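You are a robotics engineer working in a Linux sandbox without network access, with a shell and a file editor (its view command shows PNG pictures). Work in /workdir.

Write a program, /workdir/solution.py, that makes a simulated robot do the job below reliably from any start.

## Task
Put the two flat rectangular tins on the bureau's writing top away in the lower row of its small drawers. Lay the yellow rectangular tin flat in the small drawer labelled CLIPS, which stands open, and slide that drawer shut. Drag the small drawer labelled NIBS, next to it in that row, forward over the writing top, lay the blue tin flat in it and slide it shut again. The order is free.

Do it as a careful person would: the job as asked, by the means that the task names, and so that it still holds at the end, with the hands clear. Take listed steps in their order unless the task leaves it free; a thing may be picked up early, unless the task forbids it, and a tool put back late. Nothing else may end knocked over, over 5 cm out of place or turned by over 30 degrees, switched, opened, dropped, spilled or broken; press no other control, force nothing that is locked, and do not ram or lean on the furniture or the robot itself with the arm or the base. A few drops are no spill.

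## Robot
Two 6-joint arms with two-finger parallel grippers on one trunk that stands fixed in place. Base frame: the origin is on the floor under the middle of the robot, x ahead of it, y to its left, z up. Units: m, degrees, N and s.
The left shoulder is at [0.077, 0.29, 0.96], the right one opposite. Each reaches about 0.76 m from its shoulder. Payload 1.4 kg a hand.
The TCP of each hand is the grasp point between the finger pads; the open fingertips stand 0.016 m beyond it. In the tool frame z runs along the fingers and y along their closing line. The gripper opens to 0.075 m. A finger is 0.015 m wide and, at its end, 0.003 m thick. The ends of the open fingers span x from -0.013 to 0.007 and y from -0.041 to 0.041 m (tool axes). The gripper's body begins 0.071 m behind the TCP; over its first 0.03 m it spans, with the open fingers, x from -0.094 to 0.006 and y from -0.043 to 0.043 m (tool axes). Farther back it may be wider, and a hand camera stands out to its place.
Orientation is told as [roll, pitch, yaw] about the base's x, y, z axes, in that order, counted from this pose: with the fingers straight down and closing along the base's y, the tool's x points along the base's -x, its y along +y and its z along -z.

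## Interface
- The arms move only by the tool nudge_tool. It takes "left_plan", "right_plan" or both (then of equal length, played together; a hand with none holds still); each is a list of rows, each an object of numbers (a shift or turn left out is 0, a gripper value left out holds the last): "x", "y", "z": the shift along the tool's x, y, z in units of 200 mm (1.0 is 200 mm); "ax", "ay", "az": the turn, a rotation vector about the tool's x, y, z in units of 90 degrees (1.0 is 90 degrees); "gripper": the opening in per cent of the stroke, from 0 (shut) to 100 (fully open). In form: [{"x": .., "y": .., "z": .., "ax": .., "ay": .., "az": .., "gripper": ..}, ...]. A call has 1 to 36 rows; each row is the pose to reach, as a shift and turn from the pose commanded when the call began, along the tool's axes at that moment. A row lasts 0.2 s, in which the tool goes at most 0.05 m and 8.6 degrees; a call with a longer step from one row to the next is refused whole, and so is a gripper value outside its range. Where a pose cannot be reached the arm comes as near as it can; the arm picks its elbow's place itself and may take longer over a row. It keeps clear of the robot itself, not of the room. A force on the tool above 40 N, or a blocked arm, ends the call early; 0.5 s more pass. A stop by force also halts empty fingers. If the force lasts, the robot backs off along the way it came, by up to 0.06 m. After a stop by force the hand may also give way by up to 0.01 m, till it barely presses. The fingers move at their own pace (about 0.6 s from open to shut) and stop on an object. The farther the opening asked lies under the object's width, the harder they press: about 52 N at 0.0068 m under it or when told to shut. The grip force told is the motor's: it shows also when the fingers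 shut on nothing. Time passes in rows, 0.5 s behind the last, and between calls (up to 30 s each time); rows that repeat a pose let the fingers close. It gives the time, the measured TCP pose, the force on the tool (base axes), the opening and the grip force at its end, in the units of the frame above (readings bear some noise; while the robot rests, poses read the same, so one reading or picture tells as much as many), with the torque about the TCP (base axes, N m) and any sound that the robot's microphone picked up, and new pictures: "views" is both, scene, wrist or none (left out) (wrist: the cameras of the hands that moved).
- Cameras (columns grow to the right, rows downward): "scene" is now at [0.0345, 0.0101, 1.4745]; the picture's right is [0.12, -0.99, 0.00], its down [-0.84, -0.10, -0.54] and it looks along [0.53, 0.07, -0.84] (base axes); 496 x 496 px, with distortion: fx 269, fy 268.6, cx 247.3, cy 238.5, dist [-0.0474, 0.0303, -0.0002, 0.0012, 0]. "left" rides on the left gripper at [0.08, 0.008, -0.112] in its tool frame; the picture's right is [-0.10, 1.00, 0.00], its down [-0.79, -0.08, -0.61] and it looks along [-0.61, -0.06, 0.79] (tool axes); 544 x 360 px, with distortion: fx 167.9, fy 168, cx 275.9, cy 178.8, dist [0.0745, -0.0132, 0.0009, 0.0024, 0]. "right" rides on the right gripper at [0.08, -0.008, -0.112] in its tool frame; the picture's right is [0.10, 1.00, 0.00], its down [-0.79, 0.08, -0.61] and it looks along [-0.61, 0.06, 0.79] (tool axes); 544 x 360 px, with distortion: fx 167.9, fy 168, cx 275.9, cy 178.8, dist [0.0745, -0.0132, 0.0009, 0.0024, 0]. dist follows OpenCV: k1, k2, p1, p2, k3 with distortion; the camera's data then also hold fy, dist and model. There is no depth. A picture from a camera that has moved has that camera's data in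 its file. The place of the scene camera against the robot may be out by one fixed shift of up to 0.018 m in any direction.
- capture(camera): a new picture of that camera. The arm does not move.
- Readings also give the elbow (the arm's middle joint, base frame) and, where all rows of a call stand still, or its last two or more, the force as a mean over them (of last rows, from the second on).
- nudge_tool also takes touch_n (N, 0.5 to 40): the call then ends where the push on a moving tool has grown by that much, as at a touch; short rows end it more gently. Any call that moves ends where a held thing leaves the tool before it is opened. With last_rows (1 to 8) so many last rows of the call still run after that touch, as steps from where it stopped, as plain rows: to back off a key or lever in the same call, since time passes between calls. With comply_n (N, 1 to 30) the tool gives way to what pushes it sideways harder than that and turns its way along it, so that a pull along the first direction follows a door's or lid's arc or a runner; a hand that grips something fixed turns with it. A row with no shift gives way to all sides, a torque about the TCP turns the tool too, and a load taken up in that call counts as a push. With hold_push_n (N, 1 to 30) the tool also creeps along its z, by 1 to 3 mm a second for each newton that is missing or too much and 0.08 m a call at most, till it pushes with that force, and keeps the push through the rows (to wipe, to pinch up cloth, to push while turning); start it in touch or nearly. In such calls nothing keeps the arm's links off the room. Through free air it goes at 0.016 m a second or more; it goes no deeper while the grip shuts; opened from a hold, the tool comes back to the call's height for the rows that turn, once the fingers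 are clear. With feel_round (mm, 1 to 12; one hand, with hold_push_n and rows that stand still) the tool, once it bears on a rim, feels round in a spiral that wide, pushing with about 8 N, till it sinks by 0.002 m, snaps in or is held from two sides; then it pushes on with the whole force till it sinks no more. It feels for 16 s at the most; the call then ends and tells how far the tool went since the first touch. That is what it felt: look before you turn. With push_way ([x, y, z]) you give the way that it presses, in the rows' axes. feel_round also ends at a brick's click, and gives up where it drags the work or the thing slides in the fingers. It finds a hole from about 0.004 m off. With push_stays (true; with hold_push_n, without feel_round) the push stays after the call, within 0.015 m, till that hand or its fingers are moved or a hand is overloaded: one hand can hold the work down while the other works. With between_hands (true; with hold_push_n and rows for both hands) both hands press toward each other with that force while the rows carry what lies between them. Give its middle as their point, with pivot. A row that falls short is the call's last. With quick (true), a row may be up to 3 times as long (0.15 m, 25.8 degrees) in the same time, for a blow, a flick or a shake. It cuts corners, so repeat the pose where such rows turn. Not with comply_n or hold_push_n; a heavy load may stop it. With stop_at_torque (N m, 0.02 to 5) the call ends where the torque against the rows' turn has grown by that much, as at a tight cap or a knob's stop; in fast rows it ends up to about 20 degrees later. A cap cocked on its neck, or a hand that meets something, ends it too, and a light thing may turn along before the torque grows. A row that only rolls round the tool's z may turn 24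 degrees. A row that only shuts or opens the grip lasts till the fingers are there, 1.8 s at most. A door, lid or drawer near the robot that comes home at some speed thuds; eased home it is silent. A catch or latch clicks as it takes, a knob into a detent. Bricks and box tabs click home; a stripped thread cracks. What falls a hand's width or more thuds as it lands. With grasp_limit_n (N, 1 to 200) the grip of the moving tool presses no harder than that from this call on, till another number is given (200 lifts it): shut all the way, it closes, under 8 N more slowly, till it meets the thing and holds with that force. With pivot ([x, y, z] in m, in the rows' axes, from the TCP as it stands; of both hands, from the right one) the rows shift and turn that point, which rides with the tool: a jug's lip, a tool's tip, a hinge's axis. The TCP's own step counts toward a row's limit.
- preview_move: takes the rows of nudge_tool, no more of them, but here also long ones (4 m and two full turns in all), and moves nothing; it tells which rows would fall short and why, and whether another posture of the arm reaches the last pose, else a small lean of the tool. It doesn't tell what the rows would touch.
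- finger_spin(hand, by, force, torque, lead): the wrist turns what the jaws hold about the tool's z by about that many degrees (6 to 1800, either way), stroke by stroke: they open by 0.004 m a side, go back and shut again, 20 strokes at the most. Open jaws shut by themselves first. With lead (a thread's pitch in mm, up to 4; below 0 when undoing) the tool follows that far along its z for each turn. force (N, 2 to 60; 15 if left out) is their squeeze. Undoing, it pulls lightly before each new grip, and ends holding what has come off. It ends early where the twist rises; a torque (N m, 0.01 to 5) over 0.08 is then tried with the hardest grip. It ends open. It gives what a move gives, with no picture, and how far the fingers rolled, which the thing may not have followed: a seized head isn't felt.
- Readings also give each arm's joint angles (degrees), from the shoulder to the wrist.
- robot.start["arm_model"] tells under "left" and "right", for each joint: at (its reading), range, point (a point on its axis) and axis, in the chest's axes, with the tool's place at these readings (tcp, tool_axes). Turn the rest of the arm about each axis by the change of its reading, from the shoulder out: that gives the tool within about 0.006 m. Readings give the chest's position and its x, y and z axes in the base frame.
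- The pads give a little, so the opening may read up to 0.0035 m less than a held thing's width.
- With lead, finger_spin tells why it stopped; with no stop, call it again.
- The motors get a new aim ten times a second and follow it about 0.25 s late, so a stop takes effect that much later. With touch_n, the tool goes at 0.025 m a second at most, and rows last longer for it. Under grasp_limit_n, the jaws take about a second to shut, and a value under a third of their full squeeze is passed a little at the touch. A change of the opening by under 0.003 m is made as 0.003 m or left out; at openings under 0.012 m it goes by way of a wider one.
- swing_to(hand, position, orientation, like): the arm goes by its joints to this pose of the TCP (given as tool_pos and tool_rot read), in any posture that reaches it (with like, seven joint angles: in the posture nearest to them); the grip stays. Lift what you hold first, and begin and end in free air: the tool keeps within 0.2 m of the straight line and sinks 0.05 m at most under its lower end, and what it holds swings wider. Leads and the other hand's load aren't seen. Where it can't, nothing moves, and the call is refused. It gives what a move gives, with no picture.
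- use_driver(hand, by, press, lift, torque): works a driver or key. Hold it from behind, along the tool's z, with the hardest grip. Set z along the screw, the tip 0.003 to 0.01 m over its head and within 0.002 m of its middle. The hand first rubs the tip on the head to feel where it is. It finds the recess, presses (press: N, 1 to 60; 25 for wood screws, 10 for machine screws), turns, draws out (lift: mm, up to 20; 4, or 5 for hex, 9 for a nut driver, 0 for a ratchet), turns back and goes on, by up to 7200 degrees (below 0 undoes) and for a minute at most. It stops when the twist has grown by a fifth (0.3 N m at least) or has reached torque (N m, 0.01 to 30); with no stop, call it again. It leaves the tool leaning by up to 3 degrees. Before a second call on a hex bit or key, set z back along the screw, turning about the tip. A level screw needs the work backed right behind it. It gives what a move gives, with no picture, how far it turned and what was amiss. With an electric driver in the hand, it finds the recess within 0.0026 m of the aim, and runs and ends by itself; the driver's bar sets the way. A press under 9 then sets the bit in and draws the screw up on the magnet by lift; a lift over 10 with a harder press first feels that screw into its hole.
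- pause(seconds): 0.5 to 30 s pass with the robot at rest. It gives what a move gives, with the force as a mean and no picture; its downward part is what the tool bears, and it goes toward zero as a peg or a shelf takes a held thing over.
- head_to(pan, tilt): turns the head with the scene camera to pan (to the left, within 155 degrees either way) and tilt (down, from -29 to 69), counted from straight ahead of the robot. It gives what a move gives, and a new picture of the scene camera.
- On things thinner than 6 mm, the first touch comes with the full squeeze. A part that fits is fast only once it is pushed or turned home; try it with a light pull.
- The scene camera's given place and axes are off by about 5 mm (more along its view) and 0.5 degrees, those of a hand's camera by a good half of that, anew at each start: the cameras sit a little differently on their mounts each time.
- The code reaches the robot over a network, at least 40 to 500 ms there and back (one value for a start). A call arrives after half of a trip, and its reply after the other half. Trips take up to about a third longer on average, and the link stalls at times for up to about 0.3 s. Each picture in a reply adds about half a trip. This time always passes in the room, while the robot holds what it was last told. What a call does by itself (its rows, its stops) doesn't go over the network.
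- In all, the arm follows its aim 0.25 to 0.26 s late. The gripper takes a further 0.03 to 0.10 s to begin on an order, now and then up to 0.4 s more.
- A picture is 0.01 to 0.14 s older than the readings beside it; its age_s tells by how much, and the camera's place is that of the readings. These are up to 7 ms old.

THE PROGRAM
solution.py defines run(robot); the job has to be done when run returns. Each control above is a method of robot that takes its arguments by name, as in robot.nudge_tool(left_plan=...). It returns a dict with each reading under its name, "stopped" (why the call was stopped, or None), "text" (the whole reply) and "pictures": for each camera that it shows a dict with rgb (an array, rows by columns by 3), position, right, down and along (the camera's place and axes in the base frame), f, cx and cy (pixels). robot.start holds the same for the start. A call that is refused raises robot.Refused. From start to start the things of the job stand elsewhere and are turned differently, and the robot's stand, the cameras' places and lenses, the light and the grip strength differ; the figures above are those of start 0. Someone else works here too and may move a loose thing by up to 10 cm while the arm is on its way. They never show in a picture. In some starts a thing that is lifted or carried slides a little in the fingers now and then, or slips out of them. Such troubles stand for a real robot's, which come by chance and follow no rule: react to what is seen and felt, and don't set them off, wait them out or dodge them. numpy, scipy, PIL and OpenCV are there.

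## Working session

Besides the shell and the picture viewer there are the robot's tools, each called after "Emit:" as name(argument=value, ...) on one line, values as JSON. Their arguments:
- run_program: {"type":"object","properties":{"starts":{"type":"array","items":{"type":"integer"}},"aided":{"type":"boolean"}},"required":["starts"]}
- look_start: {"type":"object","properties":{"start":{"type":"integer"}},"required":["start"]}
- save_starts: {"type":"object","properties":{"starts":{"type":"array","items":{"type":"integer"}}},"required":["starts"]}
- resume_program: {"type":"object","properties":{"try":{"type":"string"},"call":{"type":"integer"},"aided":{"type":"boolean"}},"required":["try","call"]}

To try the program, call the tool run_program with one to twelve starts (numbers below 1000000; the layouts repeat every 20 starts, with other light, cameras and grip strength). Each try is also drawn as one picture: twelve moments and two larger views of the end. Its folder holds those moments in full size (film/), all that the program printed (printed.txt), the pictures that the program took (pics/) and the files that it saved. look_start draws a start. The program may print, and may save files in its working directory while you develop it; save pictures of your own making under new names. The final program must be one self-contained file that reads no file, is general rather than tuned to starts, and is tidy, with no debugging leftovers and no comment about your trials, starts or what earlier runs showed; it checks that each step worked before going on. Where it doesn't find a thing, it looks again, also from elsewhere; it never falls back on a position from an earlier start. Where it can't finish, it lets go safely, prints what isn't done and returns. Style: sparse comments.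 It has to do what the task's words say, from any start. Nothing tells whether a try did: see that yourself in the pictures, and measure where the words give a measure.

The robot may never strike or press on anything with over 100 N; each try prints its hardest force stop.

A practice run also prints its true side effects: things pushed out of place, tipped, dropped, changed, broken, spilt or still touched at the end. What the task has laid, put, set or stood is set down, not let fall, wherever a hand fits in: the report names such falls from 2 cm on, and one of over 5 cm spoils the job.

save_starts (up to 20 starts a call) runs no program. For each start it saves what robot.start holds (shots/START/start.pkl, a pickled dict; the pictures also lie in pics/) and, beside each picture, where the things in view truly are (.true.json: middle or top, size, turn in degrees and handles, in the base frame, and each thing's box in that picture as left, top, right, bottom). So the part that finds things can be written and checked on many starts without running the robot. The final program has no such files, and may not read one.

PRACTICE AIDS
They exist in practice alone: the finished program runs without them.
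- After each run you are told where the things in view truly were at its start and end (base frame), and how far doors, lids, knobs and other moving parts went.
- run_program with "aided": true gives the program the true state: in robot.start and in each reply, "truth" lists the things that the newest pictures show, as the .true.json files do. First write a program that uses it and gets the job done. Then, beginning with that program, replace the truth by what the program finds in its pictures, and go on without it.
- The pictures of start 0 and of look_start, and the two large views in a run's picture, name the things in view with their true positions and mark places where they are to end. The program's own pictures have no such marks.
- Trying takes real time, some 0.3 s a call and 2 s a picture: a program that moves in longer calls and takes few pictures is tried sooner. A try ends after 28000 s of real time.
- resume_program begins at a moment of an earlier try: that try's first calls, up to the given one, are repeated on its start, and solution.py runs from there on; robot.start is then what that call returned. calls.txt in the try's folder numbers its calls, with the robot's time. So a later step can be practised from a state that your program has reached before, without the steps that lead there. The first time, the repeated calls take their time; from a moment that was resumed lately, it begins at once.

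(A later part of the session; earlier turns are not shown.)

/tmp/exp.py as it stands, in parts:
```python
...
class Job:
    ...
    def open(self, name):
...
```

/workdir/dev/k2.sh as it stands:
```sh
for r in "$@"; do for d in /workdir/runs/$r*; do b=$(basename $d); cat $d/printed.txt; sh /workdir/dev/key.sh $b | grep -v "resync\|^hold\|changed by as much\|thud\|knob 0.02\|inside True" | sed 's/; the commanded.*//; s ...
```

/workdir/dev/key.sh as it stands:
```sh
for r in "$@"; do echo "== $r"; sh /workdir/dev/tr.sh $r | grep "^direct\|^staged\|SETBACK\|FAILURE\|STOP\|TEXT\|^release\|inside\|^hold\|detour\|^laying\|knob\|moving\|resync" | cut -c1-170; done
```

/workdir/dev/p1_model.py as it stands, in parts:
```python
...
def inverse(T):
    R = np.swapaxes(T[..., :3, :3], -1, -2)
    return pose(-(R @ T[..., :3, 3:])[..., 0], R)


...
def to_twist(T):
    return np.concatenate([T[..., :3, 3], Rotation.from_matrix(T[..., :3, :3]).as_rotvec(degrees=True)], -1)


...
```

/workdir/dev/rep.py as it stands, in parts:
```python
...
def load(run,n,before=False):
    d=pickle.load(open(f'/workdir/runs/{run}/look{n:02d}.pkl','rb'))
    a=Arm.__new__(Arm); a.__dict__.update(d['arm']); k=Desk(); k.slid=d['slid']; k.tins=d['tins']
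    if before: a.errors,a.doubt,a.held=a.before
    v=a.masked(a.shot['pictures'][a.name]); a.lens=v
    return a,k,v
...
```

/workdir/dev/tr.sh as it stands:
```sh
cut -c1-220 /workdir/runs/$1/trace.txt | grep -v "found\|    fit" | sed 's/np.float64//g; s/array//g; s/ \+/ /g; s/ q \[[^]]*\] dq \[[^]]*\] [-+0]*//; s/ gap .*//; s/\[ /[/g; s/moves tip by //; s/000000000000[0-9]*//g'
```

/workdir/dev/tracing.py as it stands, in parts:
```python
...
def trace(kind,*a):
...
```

```bash
cd /workdir; sh dev/k2.sh 025_start103 | tr '|' '\n' | head -60
```

```text
Trouble: the blue tin went wrong too often
Trouble: the blue tin went wrong too often
Not done: the blue tin is not seen lying in the NIBS drawer.
== 025_start103
direct yellow 23.7 left 0, 10.0, 0.013 False
laying [-42.1 167.5 844.7] 20.3
laying [-45.7 165.8 847.1] 22.7
release [-0.6 0.3 2.3] [-49.8 164.5 826. ]
 still moving
direct blue 29.7 right 0, 35.0, 0.013 True
staged 29.7 left 0, 20.0, -0.007 [-230., 115.], 15
direct blue 29.7 right 0, 35.0, 0.013 False
staged 29.7 left 0, 20.0, -0.007 [-230., 115.], 15
 knob 0.0005
SETBACK the fingers did not close on the knob
direct blue 30.9 right 0, 40.0, 0.013 False
staged 29.7 right 0, 35.0, -0.007 [-230., 115.], 45
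 knob 0.0
SETBACK the fingers did not close on the knob
direct blue 30.9 right 0, 40.0, 0.013 False
staged 29.7 right 0, 35.0, -0.007 [-230., 115.], 45
 knob 0.0
SETBACK the fingers did not close on the knob
direct blue 30.9 right 0, 40.0, 0.013 False
staged 29.7 right 0, 35.0, -0.007 [-230., 115.], 45
 knob 0.0011
SETBACK the fingers did not close on the knob
direct blue 30.9 right 0, 40.0, 0.013 False
staged 29.7 right 0, 35.0, -0.007 [-230., 115.], 45
 knob 0.0
SETBACK the fingers did not close on the knob
direct blue 30.9 right 0, 40.0, 0.013 False
staged 29.7 right 0, 35.0, -0.007 [-230., 115.], 45
 knob 0.0
SETBACK the fingers did not close on the knob
direct blue 30.9 right 0, 40.0, 0.013 False
staged 29.7 right 0, 35.0, -0.007 [-230., 115.], 45
 knob 0.0
SETBACK the fingers did not close on the knob
direct blue 30.9 right 0, 40.0, 0.013 False
staged 29.7 right 0, 35.0, -0.007 [-230., 115.], 45
 knob 0.0
SETBACK the fingers did not close on the knob
direct blue 30.9 right 0, 40.0, 0.013 False
staged 29.7 right 0, 35.0, -0.007 [-230., 115.], 45
 knob 0.0
SETBACK the fingers did not close on the knob
direct blue 30.9 right 0, 40.0, 0.013 False
staged 29.7 right 0, 35.0, -0.007 [-230., 115.], 45
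 knob 0.0
SETBACK the fingers did not close on the knob
direct blue 30.9 right 0, 40.0, 0.013 False
staged 29.7 right 0, 35.0, -0.007 [-230., 115.], 45
 knob 0.0
SETBACK the fingers did not close on the knob
direct blue 30.9 right 0, 40.0, 0.013 False
staged 29.7 right 0, 35.0, -0.007 [-230., 115.], 45
 knob 0.0
SETBACK the fingers did not close on the knob
direct blue 30.9 right 0, 40.0, 0.013 False
```

```bash
cd /workdir; cat dev/tracing.py; cat dev/rep.py | head -60
```

```text
import numpy as np,time
ON=[False]; LOG=[]
def trace(kind,*a):
    if not ON[0]: return
    import p1_model as m
    np.set_printoptions(suppress=True,linewidth=220,precision=1)
    f=open('trace.txt','a')
    def P(*x): print(*x,file=f)
    if kind=='send':
        arm,r=a; arm.reply=r
        if r['stopped']: P('  STOP',r['stopped'][:150])
        t=[l for l in r['text'].split('\n') if 'sound' in l.lower() or 'heard' in l.lower() or 'out of reach' in l]
        if t: P('  TEXT',t)
    elif kind=='follow':
        arm,q,way=a; r=arm.reply
        P('  %s t%.0f'%(arm.name[0],r['clock']),'at',arm.tool()[:3,3]*1000,'err',(arm.tool()-arm.tool(q))[:3,3]*1000,'q',arm.q.round(),'dq',arm.q-q,''.join('-0+'[int(w)+1] for w in way),'F',r[arm.name+'_contact_force'],'gap',arm.gap)
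    elif kind=='correct':
        arm,e,n,seen=a; old=arm.errors; T=arm.tool(); arm.errors=e; T2=arm.tool(); arm.errors=old
        P('  fix %d/%d'%(n,seen),'moves tip by',(T2-T)[:3,3]*1000)
    elif kind=='capture':
        arm,r=a; arm.shot=r; arm.before=(arm.errors.copy(),arm.doubt.copy(),None if arm.held is None else arm.held.copy())
    elif kind=='look':
        import pickle
        arm,desk=a; LOG.append(1); n=len(LOG)
        P('  look',n,'at',arm.tool()[:3,3]*1000)
        pickle.dump(dict(arm={k:v for k,v in arm.__dict__.items() if k not in('robot','lens','reply')},slid=dict(desk.slid),tins=dict(desk.tins)),open('look%02d.pkl'%n,'wb'))
    else: P(kind,*a)
    f.close()
import pickle,cv2,sys
from p5_job import *
np.set_printoptions(suppress=True,linewidth=200,precision=1)
def load(run,n,before=False):
    d=pickle.load(open(f'/workdir/runs/{run}/look{n:02d}.pkl','rb'))
    a=Arm.__new__(Arm); a.__dict__.update(d['arm']); k=Desk(); k.slid=d['slid']; k.tins=d['tins']
    if before: a.errors,a.doubt,a.held=a.before
    v=a.masked(a.shot['pictures'][a.name]); a.lens=v
    return a,k,v
def draw(v,sets,k=3,crop=None,img=None):
    o=np.ascontiguousarray(v.rgb.astype(np.uint8)[...,::-1]) if img is None else np.clip(img,0,255).astype(np.uint8)[...,None].repeat(3,2)
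    o=cv2.resize(o,None,fx=k,fy=k,interpolation=cv2.INTER_CUBIC)
    for pts,col in sets:
        for u in v.pixels(pts.reshape(-1,3)): cv2.circle(o,tuple(((np.clip(u,-99,999)+.5)*k).astype(int)),1,col,-1)
    if crop: o=o[crop[2]*k:crop[3]*k,crop[0]*k:crop[1]*k]
    return np.ascontiguousarray(o[::-1,::-1])
def overlay(run,n,k=2,crop=None):
    a,d,v=load(run,n); C=inverse(a.tool()@a.mount)
    S=[(apply(C,label_edges(list(d.slid.values()))[0]),(0,0,255))]
    for T in d.tins.values(): S.append((apply(C@T,TIN_POINTS),(0,255,0)))
    if a.held is not None: S.append((apply(inverse(a.mount)@a.held,TIN_POINTS),(255,0,255)))
    o=draw(v,S,k,crop); cv2.putText(o,f'{run} {n}',(4,16),0,.5,(0,255,255),1); return o
if __name__=='__main__':
    run=sys.argv[1]; k=int(sys.argv[2]); crop=None if k<3 else (150,400,60,260); ims=[overlay(run,int(n),k,crop) for n in sys.argv[3:]]
    c=3 if k==1 else 2
    while len(ims)%c: ims.append(ims[0]*0)
    cv2.imwrite('/tmp/m.png',np.vstack([np.hstack(ims[i:i+c]) for i in range(0,len(ims),c)]))
```

```bash
cd /workdir; sh dev/tr.sh 025_start103 | cut -c1-150 | sed -n 1,150p; grep "^bureau" runs/025_start103/trace.txt
```

```text
 l t4 at [329.2 297. 1028.2] err [0.5 -3. 1.4] F [-0.2, 0.5, 2.7]
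 r t8 at [327.2 -301.2 1028.2] err [-1.5 -1.2 1.4] F [2.7, -0.6, 2.1]
bureau [758.2 -44.3] 0.1 8
 l t16 at [-259.8 66.6 920.9] err [-2.8 0.5 0.1] F [-4.3, 2.3, -0.3]
 fix 118/126 [-10.5 15.5 11.5]
 look 1 at [-270.3 82.1 932.4]
 spot yellow (([-251.8, 196.1]), (-47.7))
 spot blue (([-247.2, 74.9]), (-25.6))
direct yellow 23.7 left (0, (10.0), (0.013)) False
 l t22 at [-244.7 189.1 834.9] err [0.3 0.4 2. ] F [-8.0, 3.1, 0.0]
 fix 22/22 [-1.5 -1.1 -1.1]
 look 2 at [-246.3 188. 833.8]
 spot yellow (([-248.2, 195.8]), (-47.5))
 l t26 at [-238.8 184.5 815. ] err [-0. -1. 4.] F [-6.0, 2.4, 0.2]
 l t28 at [-236.7 184.7 810.5] err [2.1 -0.8 -0.4] F [-5.9, 2.4, 0.1]
 look 3 at [-236.7 184.7 810.5]
 spot yellow (([-247. , 192.8]), (-48.5))
 l t31 at [-234.2 178.3 798.2] err [1.4 -1.8 5.2] F [-3.6, 1.7, 1.4]
 l t32 at [-233. 177.5 795.7] err [2.6 -2.6 2.7] F [-2.1, 1.3, 2.3]
 l t34 at [-232.8 178.4 795.8] err [2.8 -1.7 2.9] F [-12.1, 3.8, 1.9]
 l t36 at [-233.1 179.1 796. ] err [2.4 -1. 3.1] F [4.2, -2.1, 3.5]
 look 4 at [-233.1 179.1 796. ]
 spot yellow (([-247.1, 193.4]), (-48.5))
 gripped 0.0432
 l t41 at [-237.5 180.2 804.6] err [-2.9 1.8 -12.9] F [7.9, -3.3, -1.4]
 held [0.6 0.9 -0.4 -2.3] 0.92 0.92 0.93
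 look 5 at [-237.5 180.2 804.6]
laying [-42.1 167.5 844.7] 20.3
 l t50 at [-59.3 168.9 927.6] err [-2.8 -0.3 -2. ] F [-7.7, 2.0, -0.2]
 held [1.3 0.7 -1.9 -2.9] 0.92 0.9 0.92
 fix 102/102 [-3.4 1.5 -3.2]
 CLIPS 111.9
 NIBS 0.3
 look 6 at [-62.7 170.4 924.4]
laying [-45.7 165.8 847.1] 22.7
 l t54 at [-58. 164.5 924.6] err [-1.6 1.3 -6.4] F [5.2, -1.5, 0.0]
 held [0.5 0.3 -0.9 -2.2] 0.92 0.93 0.92
 fix 95/104 [-0.2 0.2 -0.5]
 NIBS 0.2
 look 7 at [-58.2 164.7 924.1]
 l t57 at [-57.9 163.8 925.1] err [-1.5 0.6 -5.9] F [0.1, -0.2, -1.9]
 l t58 at [-56.1 163.7 929.7] err [0.3 0.4 -1.3] F [0.2, 0.2, -1.8]
 l t62 at [-60. 169.1 887.2] err [-0.6 -0.3 1. ] F [-1.1, -1.0, 1.7]
 held [0.3 0.3 0.6 -10.1] 0.21 0.91 0.99
 fix 95/112 [0.4 -0.1 0.9]
 CLIPS 112.0
 look 8 at [-59.6 169. 888.2]
 l t67 at [-46.3 166.1 849.3] err [-0.6 0.3 2.3] F [4.2, -1.0, 1.5]
release [-0.6 0.3 2.3] [-49.8 164.5 826. ]
 l t73 at [-56.3 163.4 927. ] err [0.1 0.2 -4.1] F [-0.3, 0.4, -2.8]
 l t79 at [-119.6 156.4 956.5] err [0.2 -2. -3.3] F [4.5, -1.7, -0.3]
 still moving
 still moving
 still moving
 fix 112/137 [2.4 2.9 0.3]
 NIBS -0.4
 look 9 at [-117.3 159.3 957.1]
 inside True
hold [(([0.1, 0. , 22.6, -1. , 75.5]), 15.2, 'left')]
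 l t91 at [-150.1 202.1 848.3] err [0. -0.2 1.5] F [-0.6, -0.9, 2.5]
 still moving
 still moving
 still moving
 fix 29/33 [0. -2.3 2. ]
 look 10 at [-150.1 200.1 849.8]
 l t101 at [-125.6 201. 849.4] err [-1.5 -1.3 2.7] F [-7.4, 2.5, 3.7]
 l t104 at [-98.6 200.9 849.9] err [-0.4 -1.4 3.2] F [-8.2, 1.2, 2.6]
 l t107 at [-71.8 201.1 849.8] err [0.4 -1.2 3.1] F [-9.4, 1.9, 4.4]
 l t110 at [-45.5 201.2 848.9] err [0.7 -1.1 2.2] F [-8.8, 1.7, 3.3]
 l t113 at [-20.4 201.1 849.3] err [-0.2 -1.2 2.6] F [-10.8, 1.6, 3.3]
 STOP stopped in row 7 (left hand): the force on the tool changed by as much as was asked; the commanded pose now lies on the row's line, as far along
 TEXT ['heard: thud']
 resync
 synced [-0.1 -0.4 0.1]
 l t116 at [-15.5 200. 850.5] err [0. 0. 0.] F [1.3, 0.1, -0.3]
 l t122 at [-52. 203.1 842.7] err [-0.8 0.8 -4. ] F [5.8, -2.5, -4.1]
 fix 22/24 [0. 3. -2.1]
 look 11 at [-52. 206.1 840.6]
 l t129 at [-126.8 157. 938.2] err [0.9 -0.5 -1.7] F [6.8, -2.8, 0.1]
 fix 102/108 [-0.3 -2.5 0.1]
 CLIPS 0.5
 NIBS -0.2
 look 12 at [-127.1 154.5 938.3]
 l t133 at [-188.8 125.5 938.5] err [1. -0.4 0.1] F [2.6, -0.2, -1.2]
 still moving
 still moving
 still moving
 fix 147/148 [1.3 2.1 -0.1]
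 NIBS -0.1
 look 13 at [-187.8 127.2 939.1]
 spot blue (([-249.1, 76.1]), (-26.0))
hold [(([66.8, -8.7, 12.4]), 4.0, 'right')]
direct blue 29.7 right (0, (35.0), (0.013)) True
staged 29.7 left (0, (20.0), (-0.007)) (([-230., 115.]), 15)
 l t147 at [-266.9 84.3 836.3] err [0.6 -0.8 2.8] F [-5.9, 5.0, -1.0]
 fix 20/20 [-1. 0.7 -0.1]
 look 14 at [-267.9 85. 836.2]
 spot blue (([-248.5, 76. ]), (-26.3))
 l t151 at [-257.9 80.2 817.6] err [1.7 -1.3 6.1] F [-3.9, 2.5, 0.7]
 l t152 at [-257.6 80.9 810.9] err [2. -0.6 -0.5] F [0.9, 0.0, 0.9]
 fix 26/27 [-0.6 -1.5 0.2]
 look 15 at [-258.3 79.4 811.1]
 spot blue (([-247.1, 76.6]), (-24.5))
 l t156 at [-249. 78.8 797. ] err [3.4 -0.4 3.6] F [0.0, 0.5, 1.1]
 l t158 at [-250.6 79.3 795.1] err [1.8 0.1 1.7] F [-0.4, 1.2, 0.5]
 fix 30/33 [0. 0.6 -0.3]
 look 16 at [-250.6 79.8 794.9]
 spot blue (([-247.2, 76.6]), (-24.5))
 gripped 0.0432
 l t163 at [-251.5 80.5 809.4] err [-1.1 0.7 -6. ] F [2.9, -1.8, -2.3]
 held [-0.9 0.1 2.3 -3.6] 0.85 0.92 0.94
 fix 32/33 [0. 0.4 -0.1]
 look 17 at [-251.5 80.9 809.3]
 l t168 at [-237.8 114.8 809.5] err [-2.1 1.4 -5.9] F [-1.9, -0.8, -1.3]
 held [-0.6 0.2 1.7 -4. ] 0.85 0.92 0.94
 fix 56/62 [-0.7 -1.3 0.2]
 look 18 at [-238.6 113.6 809.7]
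 l t171 at [-236.2 114.1 793.4] err [-0.5 0.7 0.9] F [-6.0, 4.0, 0.0]
 l t176 at [-252.1 111.3 828.2] err [-2.3 1.6 -4.2] F [5.7, -3.0, -0.5]
 fix 57/59 [1. 1.5 -0.4]
 look 19 at [-251. 112.8 827.8]
 spot blue (([-233.6, 116.6]), (15.7))
hold [(([66.8, -8.7, 12.4]), 4.0, 'right')]
direct blue 29.7 right (0, (35.0), (0.013)) False
staged 29.7 left (0, (20.0), (-0.007)) (([-230., 115.]), 15)
 l t183 at [-446.5 364.9 1044.1] err [-0.6 0.4 3.5] F [0.2, 0.1, 2.0]
 r t188 at [-274.6 73.5 883.4] err [-3.4 1.7 1.5] F [-2.6, -2.3, -1.1]
 fix 62/86 [33.6 -93.9 -12.3]
 look 20 at [-241. -20.4 871.1]
 r t195 at [-63.4 -9.2 817.4] err [-2.8 0.4 0.6] F [-5.2, -2.7, 2.1]
 fix 11/61 [13.5 7.4 -7.2]
 look 21 at [-63.4 -9.2 817.4]
 r t199 at [-45. -2.8 812.1] err [-2.7 1.3 0.7] F [-6.1, -2.1, 2.7]
 fix 7/55 [11.2 5.6 -6.5]
 look 22 at [-45. -2.8 812.1]
 r t203 at [-25.2 2.4 808.1] err [-1.4 1. 2.1] F [-5.4, -2.9, 2.8]
 r t205 at [-23.9 1.8 807.6] err [-0.1 0.4 1.6] F [-5.7, -2.5, 1.6]
 knob 0.0005
 r t212 at [-59.1 -7.9 811.2] err [-3. 0.3 -4.2] F [6.4, 2.2, -3.1]
SETBACK the fingers did not close on the knob
hold [(([66.9, -8.7, 11.5]), 4.0, 'right')]
direct blue 30.9 right (0, (40.0), (0.013)) False
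staged 29.7 right (0, (35.0), (-0.007)) (([-230., 115.]), 45)
 r t214 at [-62.2 -11.1 810.6] err [-1.6 -1.5 -6.1] F [4.8, 2.9, -2.9]
 fix 44/91 [-44. -31.4 10.8]
 look 23 at [-62.2 -11.1 810.6]
 r t218 at [-44.3 -4.1 812.1] err [-2.1 -0. 0.7] F [-6.0, -2.3, 2.4]
 fix 5/55 [9. 7.2 -7. ]
 look 24 at [-44.3 -4.1 812.1]
 r t222 at [-25.8 1.7 807.9] err [-2. 0.3 1.9] F [-6.0, -2.6, 3.3]
bureau [758.2 -44.3] 0.1 8
```

```bash
cd /workdir/dev; python3 rep.py 025_start103 2 20 21 23 1; python3 - <<'E'
from rep import *
for n in (1,8,9,10,11,12,13,14,19,20,21):
    a,d,v=load('025_start103',n)
    p=a.shot['pictures'][a.name]
    print(n,a.name,((a.reading@a.told_mount)[:3,3]-p['position'])*1000, np.round(a.errors[:6],1), (a.errors[6:9]*1000).round(1), a.errors[9].round(1), 'mount',(to_twist(inverse(a.told_mount)@a.mount)*(1000,1000,1000,1,1,1)).round(1), round(a.mount_fit,2), a.shot.get(a.name+'_tool_rot'))
E
```

```text
1 left [ 1.  -0.3 -0.3] [-0.  -0.5 -0.3 -2.9 -0.5 -1.4] [ 21.3 -19.9   0.1] 0.3 mount [-1.5  1.2 -0.5  0.  -0.   0. ] 0.97 None
8 left [0.8 0.4 0.4] [-0.4  0.2 -0.5 -3.5 -1.3 -2.6] [ 27.3 -20.    0. ] -0.1 mount [-1.5  1.2 -0.5  0.  -0.   0. ] 0.97 None
9 left [ 1.4 -2.5  1.6] [-0.6  0.2 -0.4 -4.1 -1.1 -2.4] [ 27.  -19.8  -0. ] -0.1 mount [-1.5  1.2 -0.5  0.  -0.   0. ] 0.97 None
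10 left [ 0.9 -1.6  2.5] [-0.5  0.  -0.3 -4.1 -1.4 -2.6] [ 26.8 -19.5  -0.1] -0.1 mount [-1.5  1.2 -0.5  0.  -0.   0. ] 0.97 None
11 left [ 0.9 -1.4  2.4] [-0.7  0.1 -0.2 -3.9 -1.2 -2.6] [ 26.7 -19.6  -0.1] -0.2 mount [-1.5  1.2 -0.5  0.  -0.   0. ] 0.97 None
12 left [ 1.5 -2.3  1.3] [-0.5  0.1 -0.2 -4.1 -1.3 -2.5] [ 26.7 -19.4  -0.1] -0.2 mount [-1.5  1.2 -0.5  0.  -0.   0. ] 0.97 None
13 left [ 1.  -3.   1.1] [-0.7  0.1 -0.2 -4.2 -1.1 -2.5] [ 26.6 -19.2  -0.1] -0.2 mount [-1.5  1.2 -0.5  0.  -0.   0. ] 0.97 None
14 left [ 0.6 -0.1  0.1] [-0.8  0.1 -0.1 -3.9 -1.2 -2.5] [ 26.5 -19.3  -0.2] -0.2 mount [-1.5  1.2 -0.5  0.  -0.   0. ] 0.97 None
19 left [-0.5  0.4  0.6] [-0.8  0.1 -0.1 -3.9 -1.4 -2.5] [ 26.5 -19.4  -0.2] -0.2 mount [-1.5  1.2 -0.5  0.  -0.   0. ] 0.97 None
20 right [ 0.7 -0.2 -0.3] [-1.9  0.6  1.   3.7  5.8 -2.5] [-29.1  48.    0. ] -0.6 mount [ 4.9  1.9  3.2  0.   0.1 -0.1] 0.95 None
21 right [-0.1  0.8 -1.5] [-1.9  0.6  1.   3.7  5.8 -2.5] [-29.1  48.    0. ] -0.6 mount [ 4.9  1.9  3.2  0.   0.1 -0.1] 0.95 None
```

View /tmp/m.png

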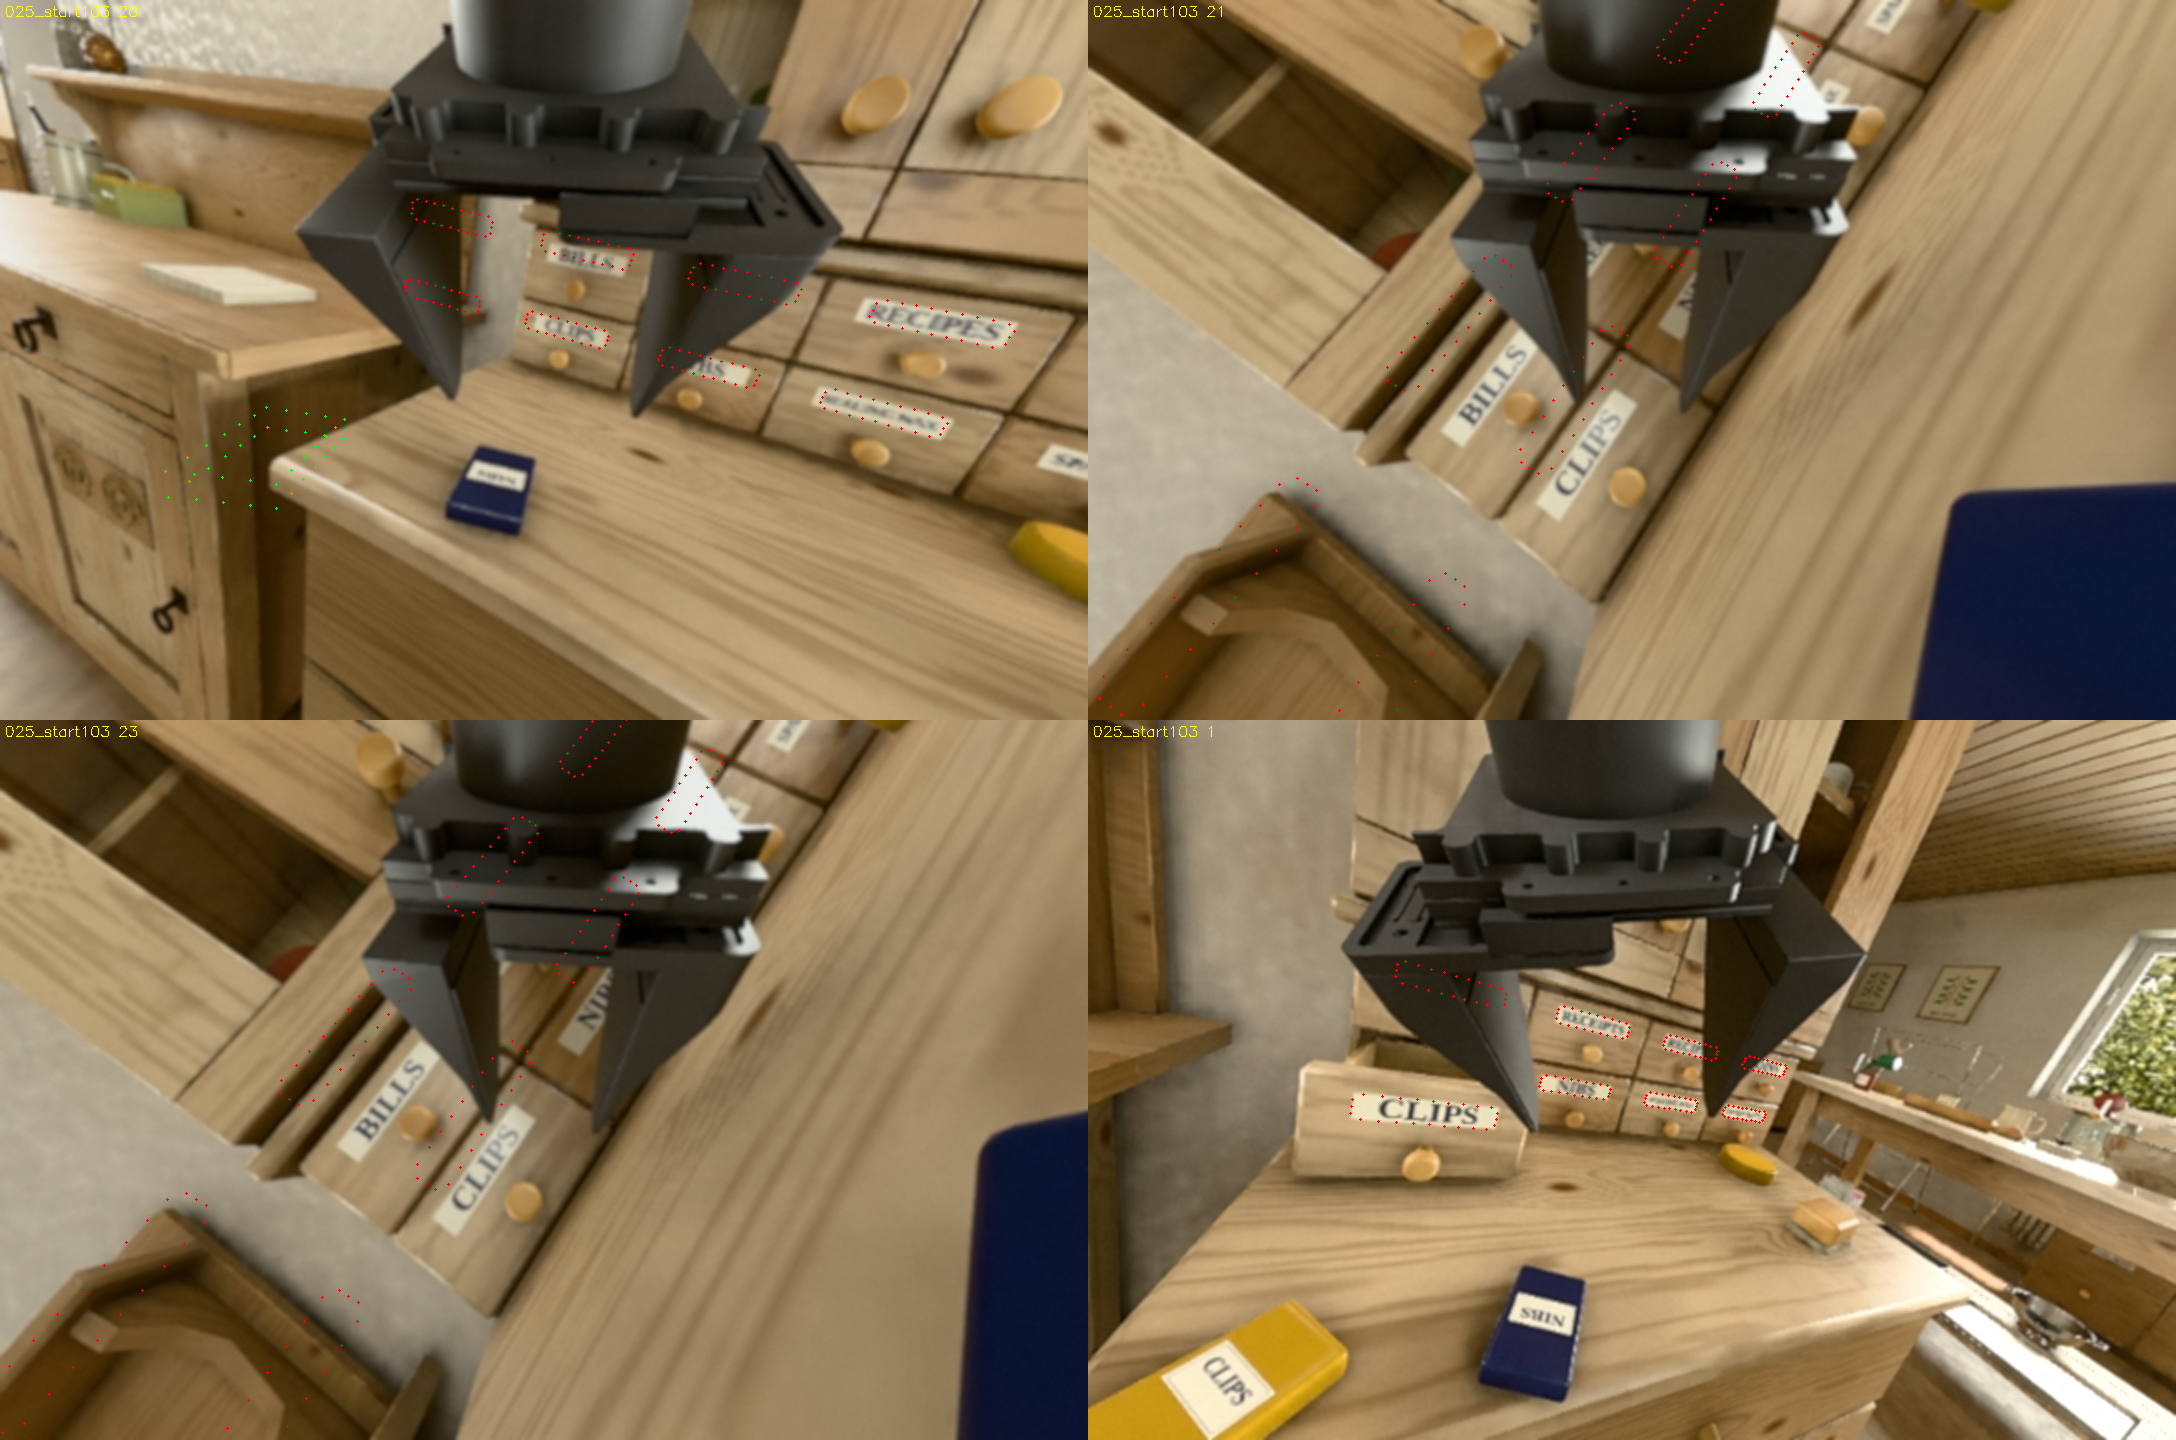

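```bash
cd /workdir; grep -B1 swing runs/024_start102/calls.txt | tr '\n' ' '; cp solution.py /tmp/solution_traced.py; cat > solution.py <<'E'
def run(robot):
    print(robot.start["stopped"])
    print(robot.start["text"][:1500])
E
```

```text
36 99.5 s nudge_tool 37 100.3 s swing_to -- 72 175.4 s nudge_tool 73 176.2 s swing_to -- 97 229.0 s nudge_tool 98 229.9 s swing_to -- 109 259.3 s nudge_tool 110 260.2 s swing_to 
```

Emit:
resume_program(try="024_start106", call=42)

```text
start 106: the program ran to its end; ended at 110 s after 0 calls; force stops 0; side effects: none; picture: runs/026_start106/film.png
truly, at the start (base frame, m): paper clip tin middle [0.412, -0.269, 0.782], turned -153.0 degrees; pigeon clips top [0.514, -0.463, 0.794], turned -45.0 degrees; clips drawer middle [0.491, -0.44, 0.812], slid to 0.112 (shut 0.0, open 0.112); nibs drawer middle [0.464, -0.625, 0.812], slid to 0.0 (shut 0.0, open 0.112); nib tin middle [0.231, -0.447, 0.782], turned -59.0 degrees; receipts drawer middle [0.464, -0.625, 0.897], slid to 0.0 (shut 0.0, open 0.112); bills drawer middle [0.57, -0.519, 0.897], slid to 0.0 (shut 0.0, open 0.112); top bureau drawer middle [0.295, -0.563, 0.648], slid to 0.0 (shut 0.0, open 0.304); soups tin middle [0.48, -0.652, 1.051], turned -130.0 degrees; cakes tin middle [0.571, -0.565, 1.051], turned -139.0 degrees; recipes drawer middle [0.358, -0.731, 0.897], slid to 0.0 (shut 0.0, open 0.112); beeswax tin middle [0.188, -0.725, 0.787], turned -135.0 degrees; sealing wax drawer middle [0.358, -0.731, 0.812], slid to 0.0 (shut 0.0, open 0.112); left cookbook cupboard door middle [0.471, -0.525, 1.287], turned to 0.0 degrees (shut 0.0, open 100.0)
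truly, at the end (base frame, m): paper clip tin middle [0.573, -0.53, 0.8], turned -135.0 degrees; pigeon clips top [0.593, -0.542, 0.794], turned -45.0 degrees; clips drawer middle [0.57, -0.519, 0.812], slid to -0.0 (shut 0.0, open 0.112); nibs drawer middle [0.464, -0.625, 0.812], slid to 0.0 (shut 0.0, open 0.112); nib tin middle [0.231, -0.447, 0.782], turned -59.0 degrees; polishing block middle [0.123, -0.607, 0.792], turned -125.0 degrees; top bureau drawer middle [0.295, -0.563, 0.648], slid to 0.0 (shut 0.0, open 0.304); beeswax tin middle [0.188, -0.725, 0.787], turned -135.0 degrees; receipts drawer middle [0.464, -0.625, 0.897], slid to 0.0 (shut 0.0, open 0.112); sealing wax drawer middle [0.358, -0.731, 0.812], slid to 0.0 (shut 0.0, open 0.112); recipes drawer middle [0.358, -0.731, 0.897], slid to 0.0 (shut 0.0, open 0.112); bills drawer middle [0.57, -0.519, 0.897], slid to 0.0 (shut 0.0, open 0.112); soups tin middle [0.48, -0.652, 1.051], turned -130.0 degrees; middle bureau drawer middle [0.293, -0.561, 0.454], slid to 0.0 (shut 0.0, open 0.304); spare keys drawer middle [0.252, -0.837, 0.812], slid to 0.0 (shut 0.0, open 0.112); coins drawer middle [0.252, -0.837, 0.897], slid to 0.0 (shut 0.0, open 0.112)
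truly, parts that move: clips drawer slides from 0 (shut) to 112 (open) mm: 112 at the start, -0 to 112 on the way, -0 at the end; nibs drawer slides from 0 (shut) to 112 (open) mm: 0 at the start, 0 to 0 on the way, 0 at the end; receipts drawer slides from 0 (shut) to 112 (open) mm: 0 at the start, 0 to 0 on the way, 0 at the end; bills drawer slides from 0 (shut) to 112 (open) mm: 0 at the start, 0 to 0 on the way, 0 at the end; top bureau drawer slides from 0 (shut) to 304 (open) mm: 0 at the start, 0 to 0 on the way, 0 at the end; recipes drawer slides from 0 (shut) to 112 (open) mm: 0 at the start, 0 to 0 on the way, 0 at the end; sealing wax drawer slides from 0 (shut) to 112 (open) mm: 0 at the start, 0 to 0 on the way, 0 at the end; left cookbook cupboard door turns from 0 (shut) to 100 (open) degrees: 0 at the start, 0 to 0 on the way, 0 at the end
None
clock: 109.7
left_tool_pos: [0.3278, 0.3015, 1.0275]
left_tool_rot: [0.8, -60.3, -0.4]
left_contact_force: [0.3, -0.6, 0.2]
left_torque: [0.01, 0.0, 0.02]
left_finger_gap: 0.0751
left_gripper_force: 0.0
left_joint angles: [0.0, -45.5, 0.0, 140.2, 25.0, 90.4, -0.2]
left_elbow: [-0.108, 0.2998, 1.1451]
right_tool_pos: [0.2352, -0.4498, 0.8206]
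right_tool_rot: [0.3, -4.4, -151.3]
right_contact_force: [-0.1, -0.6, 1.5]
right_torque: [0.09, 0.01, -0.05]
right_finger_gap: 0.0659
right_gripper_force: 0.0
right_joint angles: [-48.0, 1.4, 0.0, 141.8, 37.5, 94.3, 103.3]
right_elbow: [0.0781, -0.32, 1.2239]
right hand out of reach, approached as far as the arm can: row 4 (row 4: the arm would meet the robot's body; short by 0.003 m and 0.0 degrees)
right joints allow a turn about the tool's z of: [10.0, -240.0]
chest position: [-0.0, -0.0001, 0.9601]
chest axes: [[1.0, 0.0, 0.0], [0.0, 1.0, 0.0], [0.0, 0.0, 1.0]]
head pan, tilt: [-37.3, 48.0]
```

Emit:
resume_program(try="024_start102", call=97)

```text
start 102: the program ran to its end; ended at 229 s after 0 calls; force stops 1, the hardest at 40 N; side effects: none; picture: runs/027_start102/film.png
truly, at the start (base frame, m): paper clip tin middle [0.532, -0.076, 0.782], turned -108.0 degrees; pigeon clips top [0.74, -0.114, 0.794], turned 0.0 degrees; clips drawer middle [0.708, -0.114, 0.812], slid to 0.112 (shut 0.0, open 0.112); nibs drawer middle [0.82, -0.264, 0.812], slid to 0.0 (shut 0.0, open 0.112); nib tin middle [0.612, -0.243, 0.782], turned -150.0 degrees; polishing block middle [0.55, -0.53, 0.792], turned -80.0 degrees
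truly, at the end (base frame, m): paper clip tin middle [0.844, -0.12, 0.8], turned -90.0 degrees; clips drawer middle [0.82, -0.114, 0.812], slid to -0.0 (shut 0.0, open 0.112); nibs drawer middle [0.708, -0.264, 0.812], slid to 0.112 (shut 0.0, open 0.112); nib tin middle [0.721, -0.267, 0.8], turned -90.0 degrees; receipts drawer middle [0.82, -0.264, 0.897], slid to 0.0 (shut 0.0, open 0.112); sealing wax drawer middle [0.82, -0.414, 0.812], slid to 0.0 (shut 0.0, open 0.112); recipes drawer middle [0.82, -0.414, 0.897], slid to 0.0 (shut 0.0, open 0.112); bills drawer middle [0.82, -0.114, 0.897], slid to 0.0 (shut 0.0, open 0.112); top bureau drawer middle [0.657, -0.34, 0.648], slid to 0.0 (shut 0.0, open 0.304); soups tin middle [0.85, -0.272, 1.051], turned -85.0 degrees; cakes tin middle [0.853, -0.146, 1.051], turned -94.0 degrees; beeswax tin middle [0.696, -0.53, 0.787], turned -90.0 degrees; spare keys drawer middle [0.82, -0.564, 0.812], slid to 0.0 (shut 0.0, open 0.112); coins drawer middle [0.82, -0.564, 0.897], slid to 0.0 (shut 0.0, open 0.112); polishing block middle [0.55, -0.53, 0.792], turned -80.0 degrees; bread tin middle [0.852, -0.534, 1.051], turned -103.0 degrees
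truly, parts that move: clips drawer slides from 0 (shut) to 112 (open) mm: 112 at the start, -0 to 112 on the way, -0 at the end; nibs drawer slides from 0 (shut) to 112 (open) mm: 0 at the start, 0 to 112 on the way, 112 at the end; receipts drawer slides from 0 (shut) to 112 (open) mm: 0 at the start, 0 to 0 on the way, 0 at the end; bills drawer slides from 0 (shut) to 112 (open) mm: 0 at the start, 0 to 0 on the way, 0 at the end; recipes drawer slides from 0 (shut) to 112 (open) mm: 0 at the start, 0 to 0 on the way, 0 at the end; top bureau drawer slides from 0 (shut) to 304 (open) mm: 0 at the start, 0 to 0 on the way, 0 at the end; sealing wax drawer slides from 0 (shut) to 112 (open) mm: 0 at the start, 0 to 0 on the way, 0 at the end; left cookbook cupboard door turns from 0 (shut) to 100 (open) degrees: 0 at the start, 0 to 0 on the way, 0 at the end
stopped in row 13 (right hand): the force on the tool passed its limit at 40 N (the readings are from after the stop); the commanded pose is now the measured one
clock: 229.0
left_tool_pos: [0.3289, 0.2989, 1.0274]
left_tool_rot: [-0.1, -60.0, -0.2]
left_contact_force: [-0.1, -0.2, 0.1]
left_torque: [-0.02, 0.02, 0.03]
left_finger_gap: 0.075
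left_gripper_force: 0.1
left_joint angles: [0.2, -45.0, 0.0, 139.9, 25.1, 89.9, 0.0]
left_elbow: [-0.107, 0.3, 1.147]
right_tool_pos: [0.7455, -0.2619, 0.8429]
right_tool_rot: [-3.0, -61.8, 2.0]
right_contact_force: [-0.8, 0.0, -1.1]
right_torque: [-0.02, -0.1, 0.01]
right_finger_gap: 0.0529
right_gripper_force: 0.0
right_joint angles: [4.3, 63.9, 0.0, 58.6, -4.2, 95.1, 1.1]
right_elbow: [0.316, -0.281, 1.0761]
right joints allow a turn about the tool's z of: [110.0, -120.0]
chest position: [0.0001, -0.0001, 0.9599]
chest axes: [[1.0, 0.0, -0.0001], [0.0, 1.0, 0.0], [0.0001, 0.0, 1.0]]
head pan, tilt: [-11.2, 48.1]
stops so far: 1, the hardest at 40 N
stopped in row 13 (right hand): the force on the tool passed its limit at 40 N (the readings are from after the stop); the commanded pose is now the measured one
```

```bash
cd /workdir; sed -n 84,104p runs/024_start102/calls.txt | tr '\n' ' '; echo; sh dev/tr.sh 025_start102 | cut -c1-150 | tail -52 | head -36; python3 - <<'E'
import re,glob,numpy as np
rows=[]
for f in sorted(glob.glob('/workdir/runs/0[12][0-9]_*/trace.txt')):
    if int(f.split('/')[-2][:3])<17: continue
    for l in open(f):
        m=re.match(r'\s+fix (\d+)/(\d+) moves tip by \[(.*)\]',l)
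        if m: rows.append((f.split('/')[-2],int(m.group(1)),int(m.group(2)),np.array(m.group(3).split(),float)))
print(len(rows))
for r in rows:
    if r[1]<max(15,0.62*r[2]) and r[2]>=25 and '103' not in r[0]: print(r)
E
```

```text
84 199.4 s nudge_tool 85 199.6 s capture 86 201.6 s nudge_tool 87 203.9 s nudge_tool 88 204.1 s capture 89 211.5 s nudge_tool 90 211.8 s capture 91 215.2 s nudge_tool 92 215.4 s capture 93 217.2 s nudge_tool 94 218.7 s nudge_tool 95 223.9 s nudge_tool 96 225.8 s nudge_tool 97 229.0 s nudge_tool 98 229.9 s swing_to 99 236.2 s nudge_tool 100 237.3 s nudge_tool 101 237.4 s capture 102 243.7 s nudge_tool 103 243.9 s capture 104 246.6 s nudge_tool 
 look 25 at [-194.8 81.7 795.1]
 spot blue (([-198.3, 87.9]), (-59.7))
 gripped 0.0432
 r t193 at [-195. 81.7 808.8] err [-0.4 -0.3 -5. ] F [3.0, 1.7, -2.5]
 held [7.1 0.1 10. -16.3] 0.85 0.77 0.93
 fix 59/59 [-0.5 -0.2 -0.6]
 NIBS 112.8
 look 26 at [-195.5 81.5 808.2]
laying [-34.9 -7.1 812.9] 1.5
 r t201 at [-64.3 -10.6 903.6] err [-0.6 0.5 -1.1] F [-6.6, 0.3, -0.3]
 held [-5.5 -0.4 -9. 15.9] 0.86 0.89 0.88
 fix 126/127 [-1.1 0.4 -0.4]
 CLIPS -0.2
 NIBS 112.1
 look 27 at [-65.4 -10.2 903.2]
 r t204 at [-53.5 -7.2 860.2] err [-2.5 0.1 -3.5] F [-6.6, -1.0, 1.3]
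 r t206 at [-50.1 -7.1 863.7] err [0.9 0.2 0. ] F [-2.0, -0.5, 0.7]
 held [0. 0. 0. 0.] 0.0 0.0 0.0
 fix 87/95 [-0.1 -3.1 -0.2]
 NIBS 111.9
 look 28 at [-50.2 -10.2 863.5]
 r t208 at [-49.3 -9.3 864.3] err [1.6 -2. 0.6] F [3.0, -1.8, 0.3]
 r t214 at [-34.7 -8. 815.4] err [0.2 -0.8 2.5] F [-8.8, -0.4, 0.2]
release [0.2 -0.8 2.5] [-40.8 -8. 805. ]
 r t220 at [-61.9 -11.1 902.9] err [1.9 -0.1 -1.9] F [7.1, 0.7, -0.7]
 r t226 at [-105. 26.5 987.8] err [-0.1 0.2 0.8] F [-5.8, -0.1, -0.9]
 fix 123/133 [0.5 3.4 1.4]
 NIBS 111.8
 look 29 at [-104.6 29.8 989.2]
 inside True
hold [(([0. , 0. , 21.8, 2.5, 90.7]), 16.0, 'right')]
 r t233 at [-150.1 8. 848. ] err [-0. -0.4 0.6] F [-2.7, 0.1, 2.5]
 fix 64/67 [-0. 0.2 -0. ]
 look 30 at [-150.2 8.1 847.9]
 r t236 at [-125.5 8.7 849.9] err [-1.4 0.4 2.5] F [-7.7, -0.2, 4.4]
 r t238 at [-98.8 9.3 850.1] err [-0.6 1. 2.7] F [-9.3, 0.0, 3.6]
1613
('020_start5', 21, 35, array([1.6, 2.3, 0.8]))
('022_start41', 43, 72, array([-0.1, -0.6, -1.4]))
('022_start59', 46, 75, array([-0.2,  1.8,  1.9]))
('023_start78', 48, 81, array([ 0.1,  0.2, -0.1]))
('023_start78', 56, 91, array([-0.7, -0.2, -0.5]))
('023_start79', 29, 47, array([0.2, 0.7, 0.7]))
('025_start102', 26, 42, array([-0.4,  2.3,  0.2]))
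('025_start106', 18, 48, array([1.4, 1. , 0.3]))
('025_start106', 32, 59, array([ 1.8,  2.1, -0.3]))
('025_start106', 19, 49, array([-1.1, -0.1, -0.2]))
('025_start106', 24, 48, array([-1.7,  0. , -0.3]))
('025_start106', 18, 51, array([ 0.1, -1. ,  0.3]))
```

```bash
cd /workdir; cat > solution.py <<'E'
def run(robot):
    print(robot.start["stopped"])
    print("\n".join(l for l in robot.start["text"].split("\n") if "right" in l))
    robot.capture(camera="right")
    robot.capture(camera="scene")
E
ls runs/024_start102/pics/*.png | tail -12 | xargs -n1 basename | tr '\n' ' '
```

```text
100_right.png 102_right.png 105_right.png 107_right.png 109_right.png 112_right.png 115_right.png 118_right.png 128_right.png 131_right.png 142_right.png 146_right.png 
```

Emit:
resume_program(try="024_start102", call=96)

```text
start 102: the program ran to its end; ended at 226 s after 2 calls; force stops 0; side effects: none; picture: runs/028_start102/film.png
truly, at the start (base frame, m): paper clip tin middle [0.532, -0.076, 0.782], turned -108.0 degrees; pigeon clips top [0.74, -0.114, 0.794], turned 0.0 degrees; clips drawer middle [0.708, -0.114, 0.812], slid to 0.112 (shut 0.0, open 0.112); nibs drawer middle [0.82, -0.264, 0.812], slid to 0.0 (shut 0.0, open 0.112); nib tin middle [0.612, -0.243, 0.782], turned -150.0 degrees; polishing block middle [0.55, -0.53, 0.792], turned -80.0 degrees
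truly, at the end (base frame, m): paper clip tin middle [0.844, -0.12, 0.8], turned -90.0 degrees; clips drawer middle [0.82, -0.114, 0.812], slid to -0.0 (shut 0.0, open 0.112); nibs drawer middle [0.711, -0.264, 0.812], slid to 0.1092 (shut 0.0, open 0.112); pigeon nibs top [0.743, -0.264, 0.794], turned 0.0 degrees; receipts drawer middle [0.82, -0.264, 0.897], slid to 0.0 (shut 0.0, open 0.112); sealing wax drawer middle [0.82, -0.414, 0.812], slid to 0.0 (shut 0.0, open 0.112); recipes drawer middle [0.82, -0.414, 0.897], slid to 0.0 (shut 0.0, open 0.112); bills drawer middle [0.82, -0.114, 0.897], slid to 0.0 (shut 0.0, open 0.112); top bureau drawer middle [0.657, -0.34, 0.648], slid to 0.0 (shut 0.0, open 0.304); soups tin middle [0.85, -0.272, 1.051], turned -85.0 degrees; beeswax tin middle [0.696, -0.53, 0.787], turned -90.0 degrees; cakes tin middle [0.853, -0.146, 1.051], turned -94.0 degrees; spare keys drawer middle [0.82, -0.564, 0.812], slid to 0.0 (shut 0.0, open 0.112); coins drawer middle [0.82, -0.564, 0.897], slid to 0.0 (shut 0.0, open 0.112); polishing block middle [0.55, -0.53, 0.792], turned -80.0 degrees; bread tin middle [0.852, -0.534, 1.051], turned -103.0 degrees
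truly, parts that move: clips drawer slides from 0 (shut) to 112 (open) mm: 112 at the start, -0 to 112 on the way, -0 at the end; nibs drawer slides from 0 (shut) to 112 (open) mm: 0 at the start, 0 to 109.2 on the way, 109.2 at the end; receipts drawer slides from 0 (shut) to 112 (open) mm: 0 at the start, 0 to 0 on the way, 0 at the end; bills drawer slides from 0 (shut) to 112 (open) mm: 0 at the start, 0 to 0 on the way, 0 at the end; recipes drawer slides from 0 (shut) to 112 (open) mm: 0 at the start, 0 to 0 on the way, 0 at the end; top bureau drawer slides from 0 (shut) to 304 (open) mm: 0 at the start, 0 to 0 on the way, 0 at the end; sealing wax drawer slides from 0 (shut) to 112 (open) mm: 0 at the start, 0 to 0 on the way, 0 at the end; left cookbook cupboard door turns from 0 (shut) to 100 (open) degrees: 0 at the start, 0 to 0 on the way, 0 at the end
None
right_tool_pos: [0.7341, -0.2648, 0.8208]
right_tool_rot: [-3.5, -47.6, 2.7]
right_contact_force: [-0.1, 0.5, -0.3]
right_mean force: [0.95, 0.16, -0.39]
right_torque: [0.02, 0.01, -0.01]
right_finger_gap: 0.0529
right_gripper_force: 0.0
right_joint angles: [4.0, 75.6, 0.0, 30.4, 26.4, 94.5, 0.9]
right_elbow: [0.335, -0.2809, 1.025]
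right joints allow a turn about the tool's z of: [120.0, -120.0]
```

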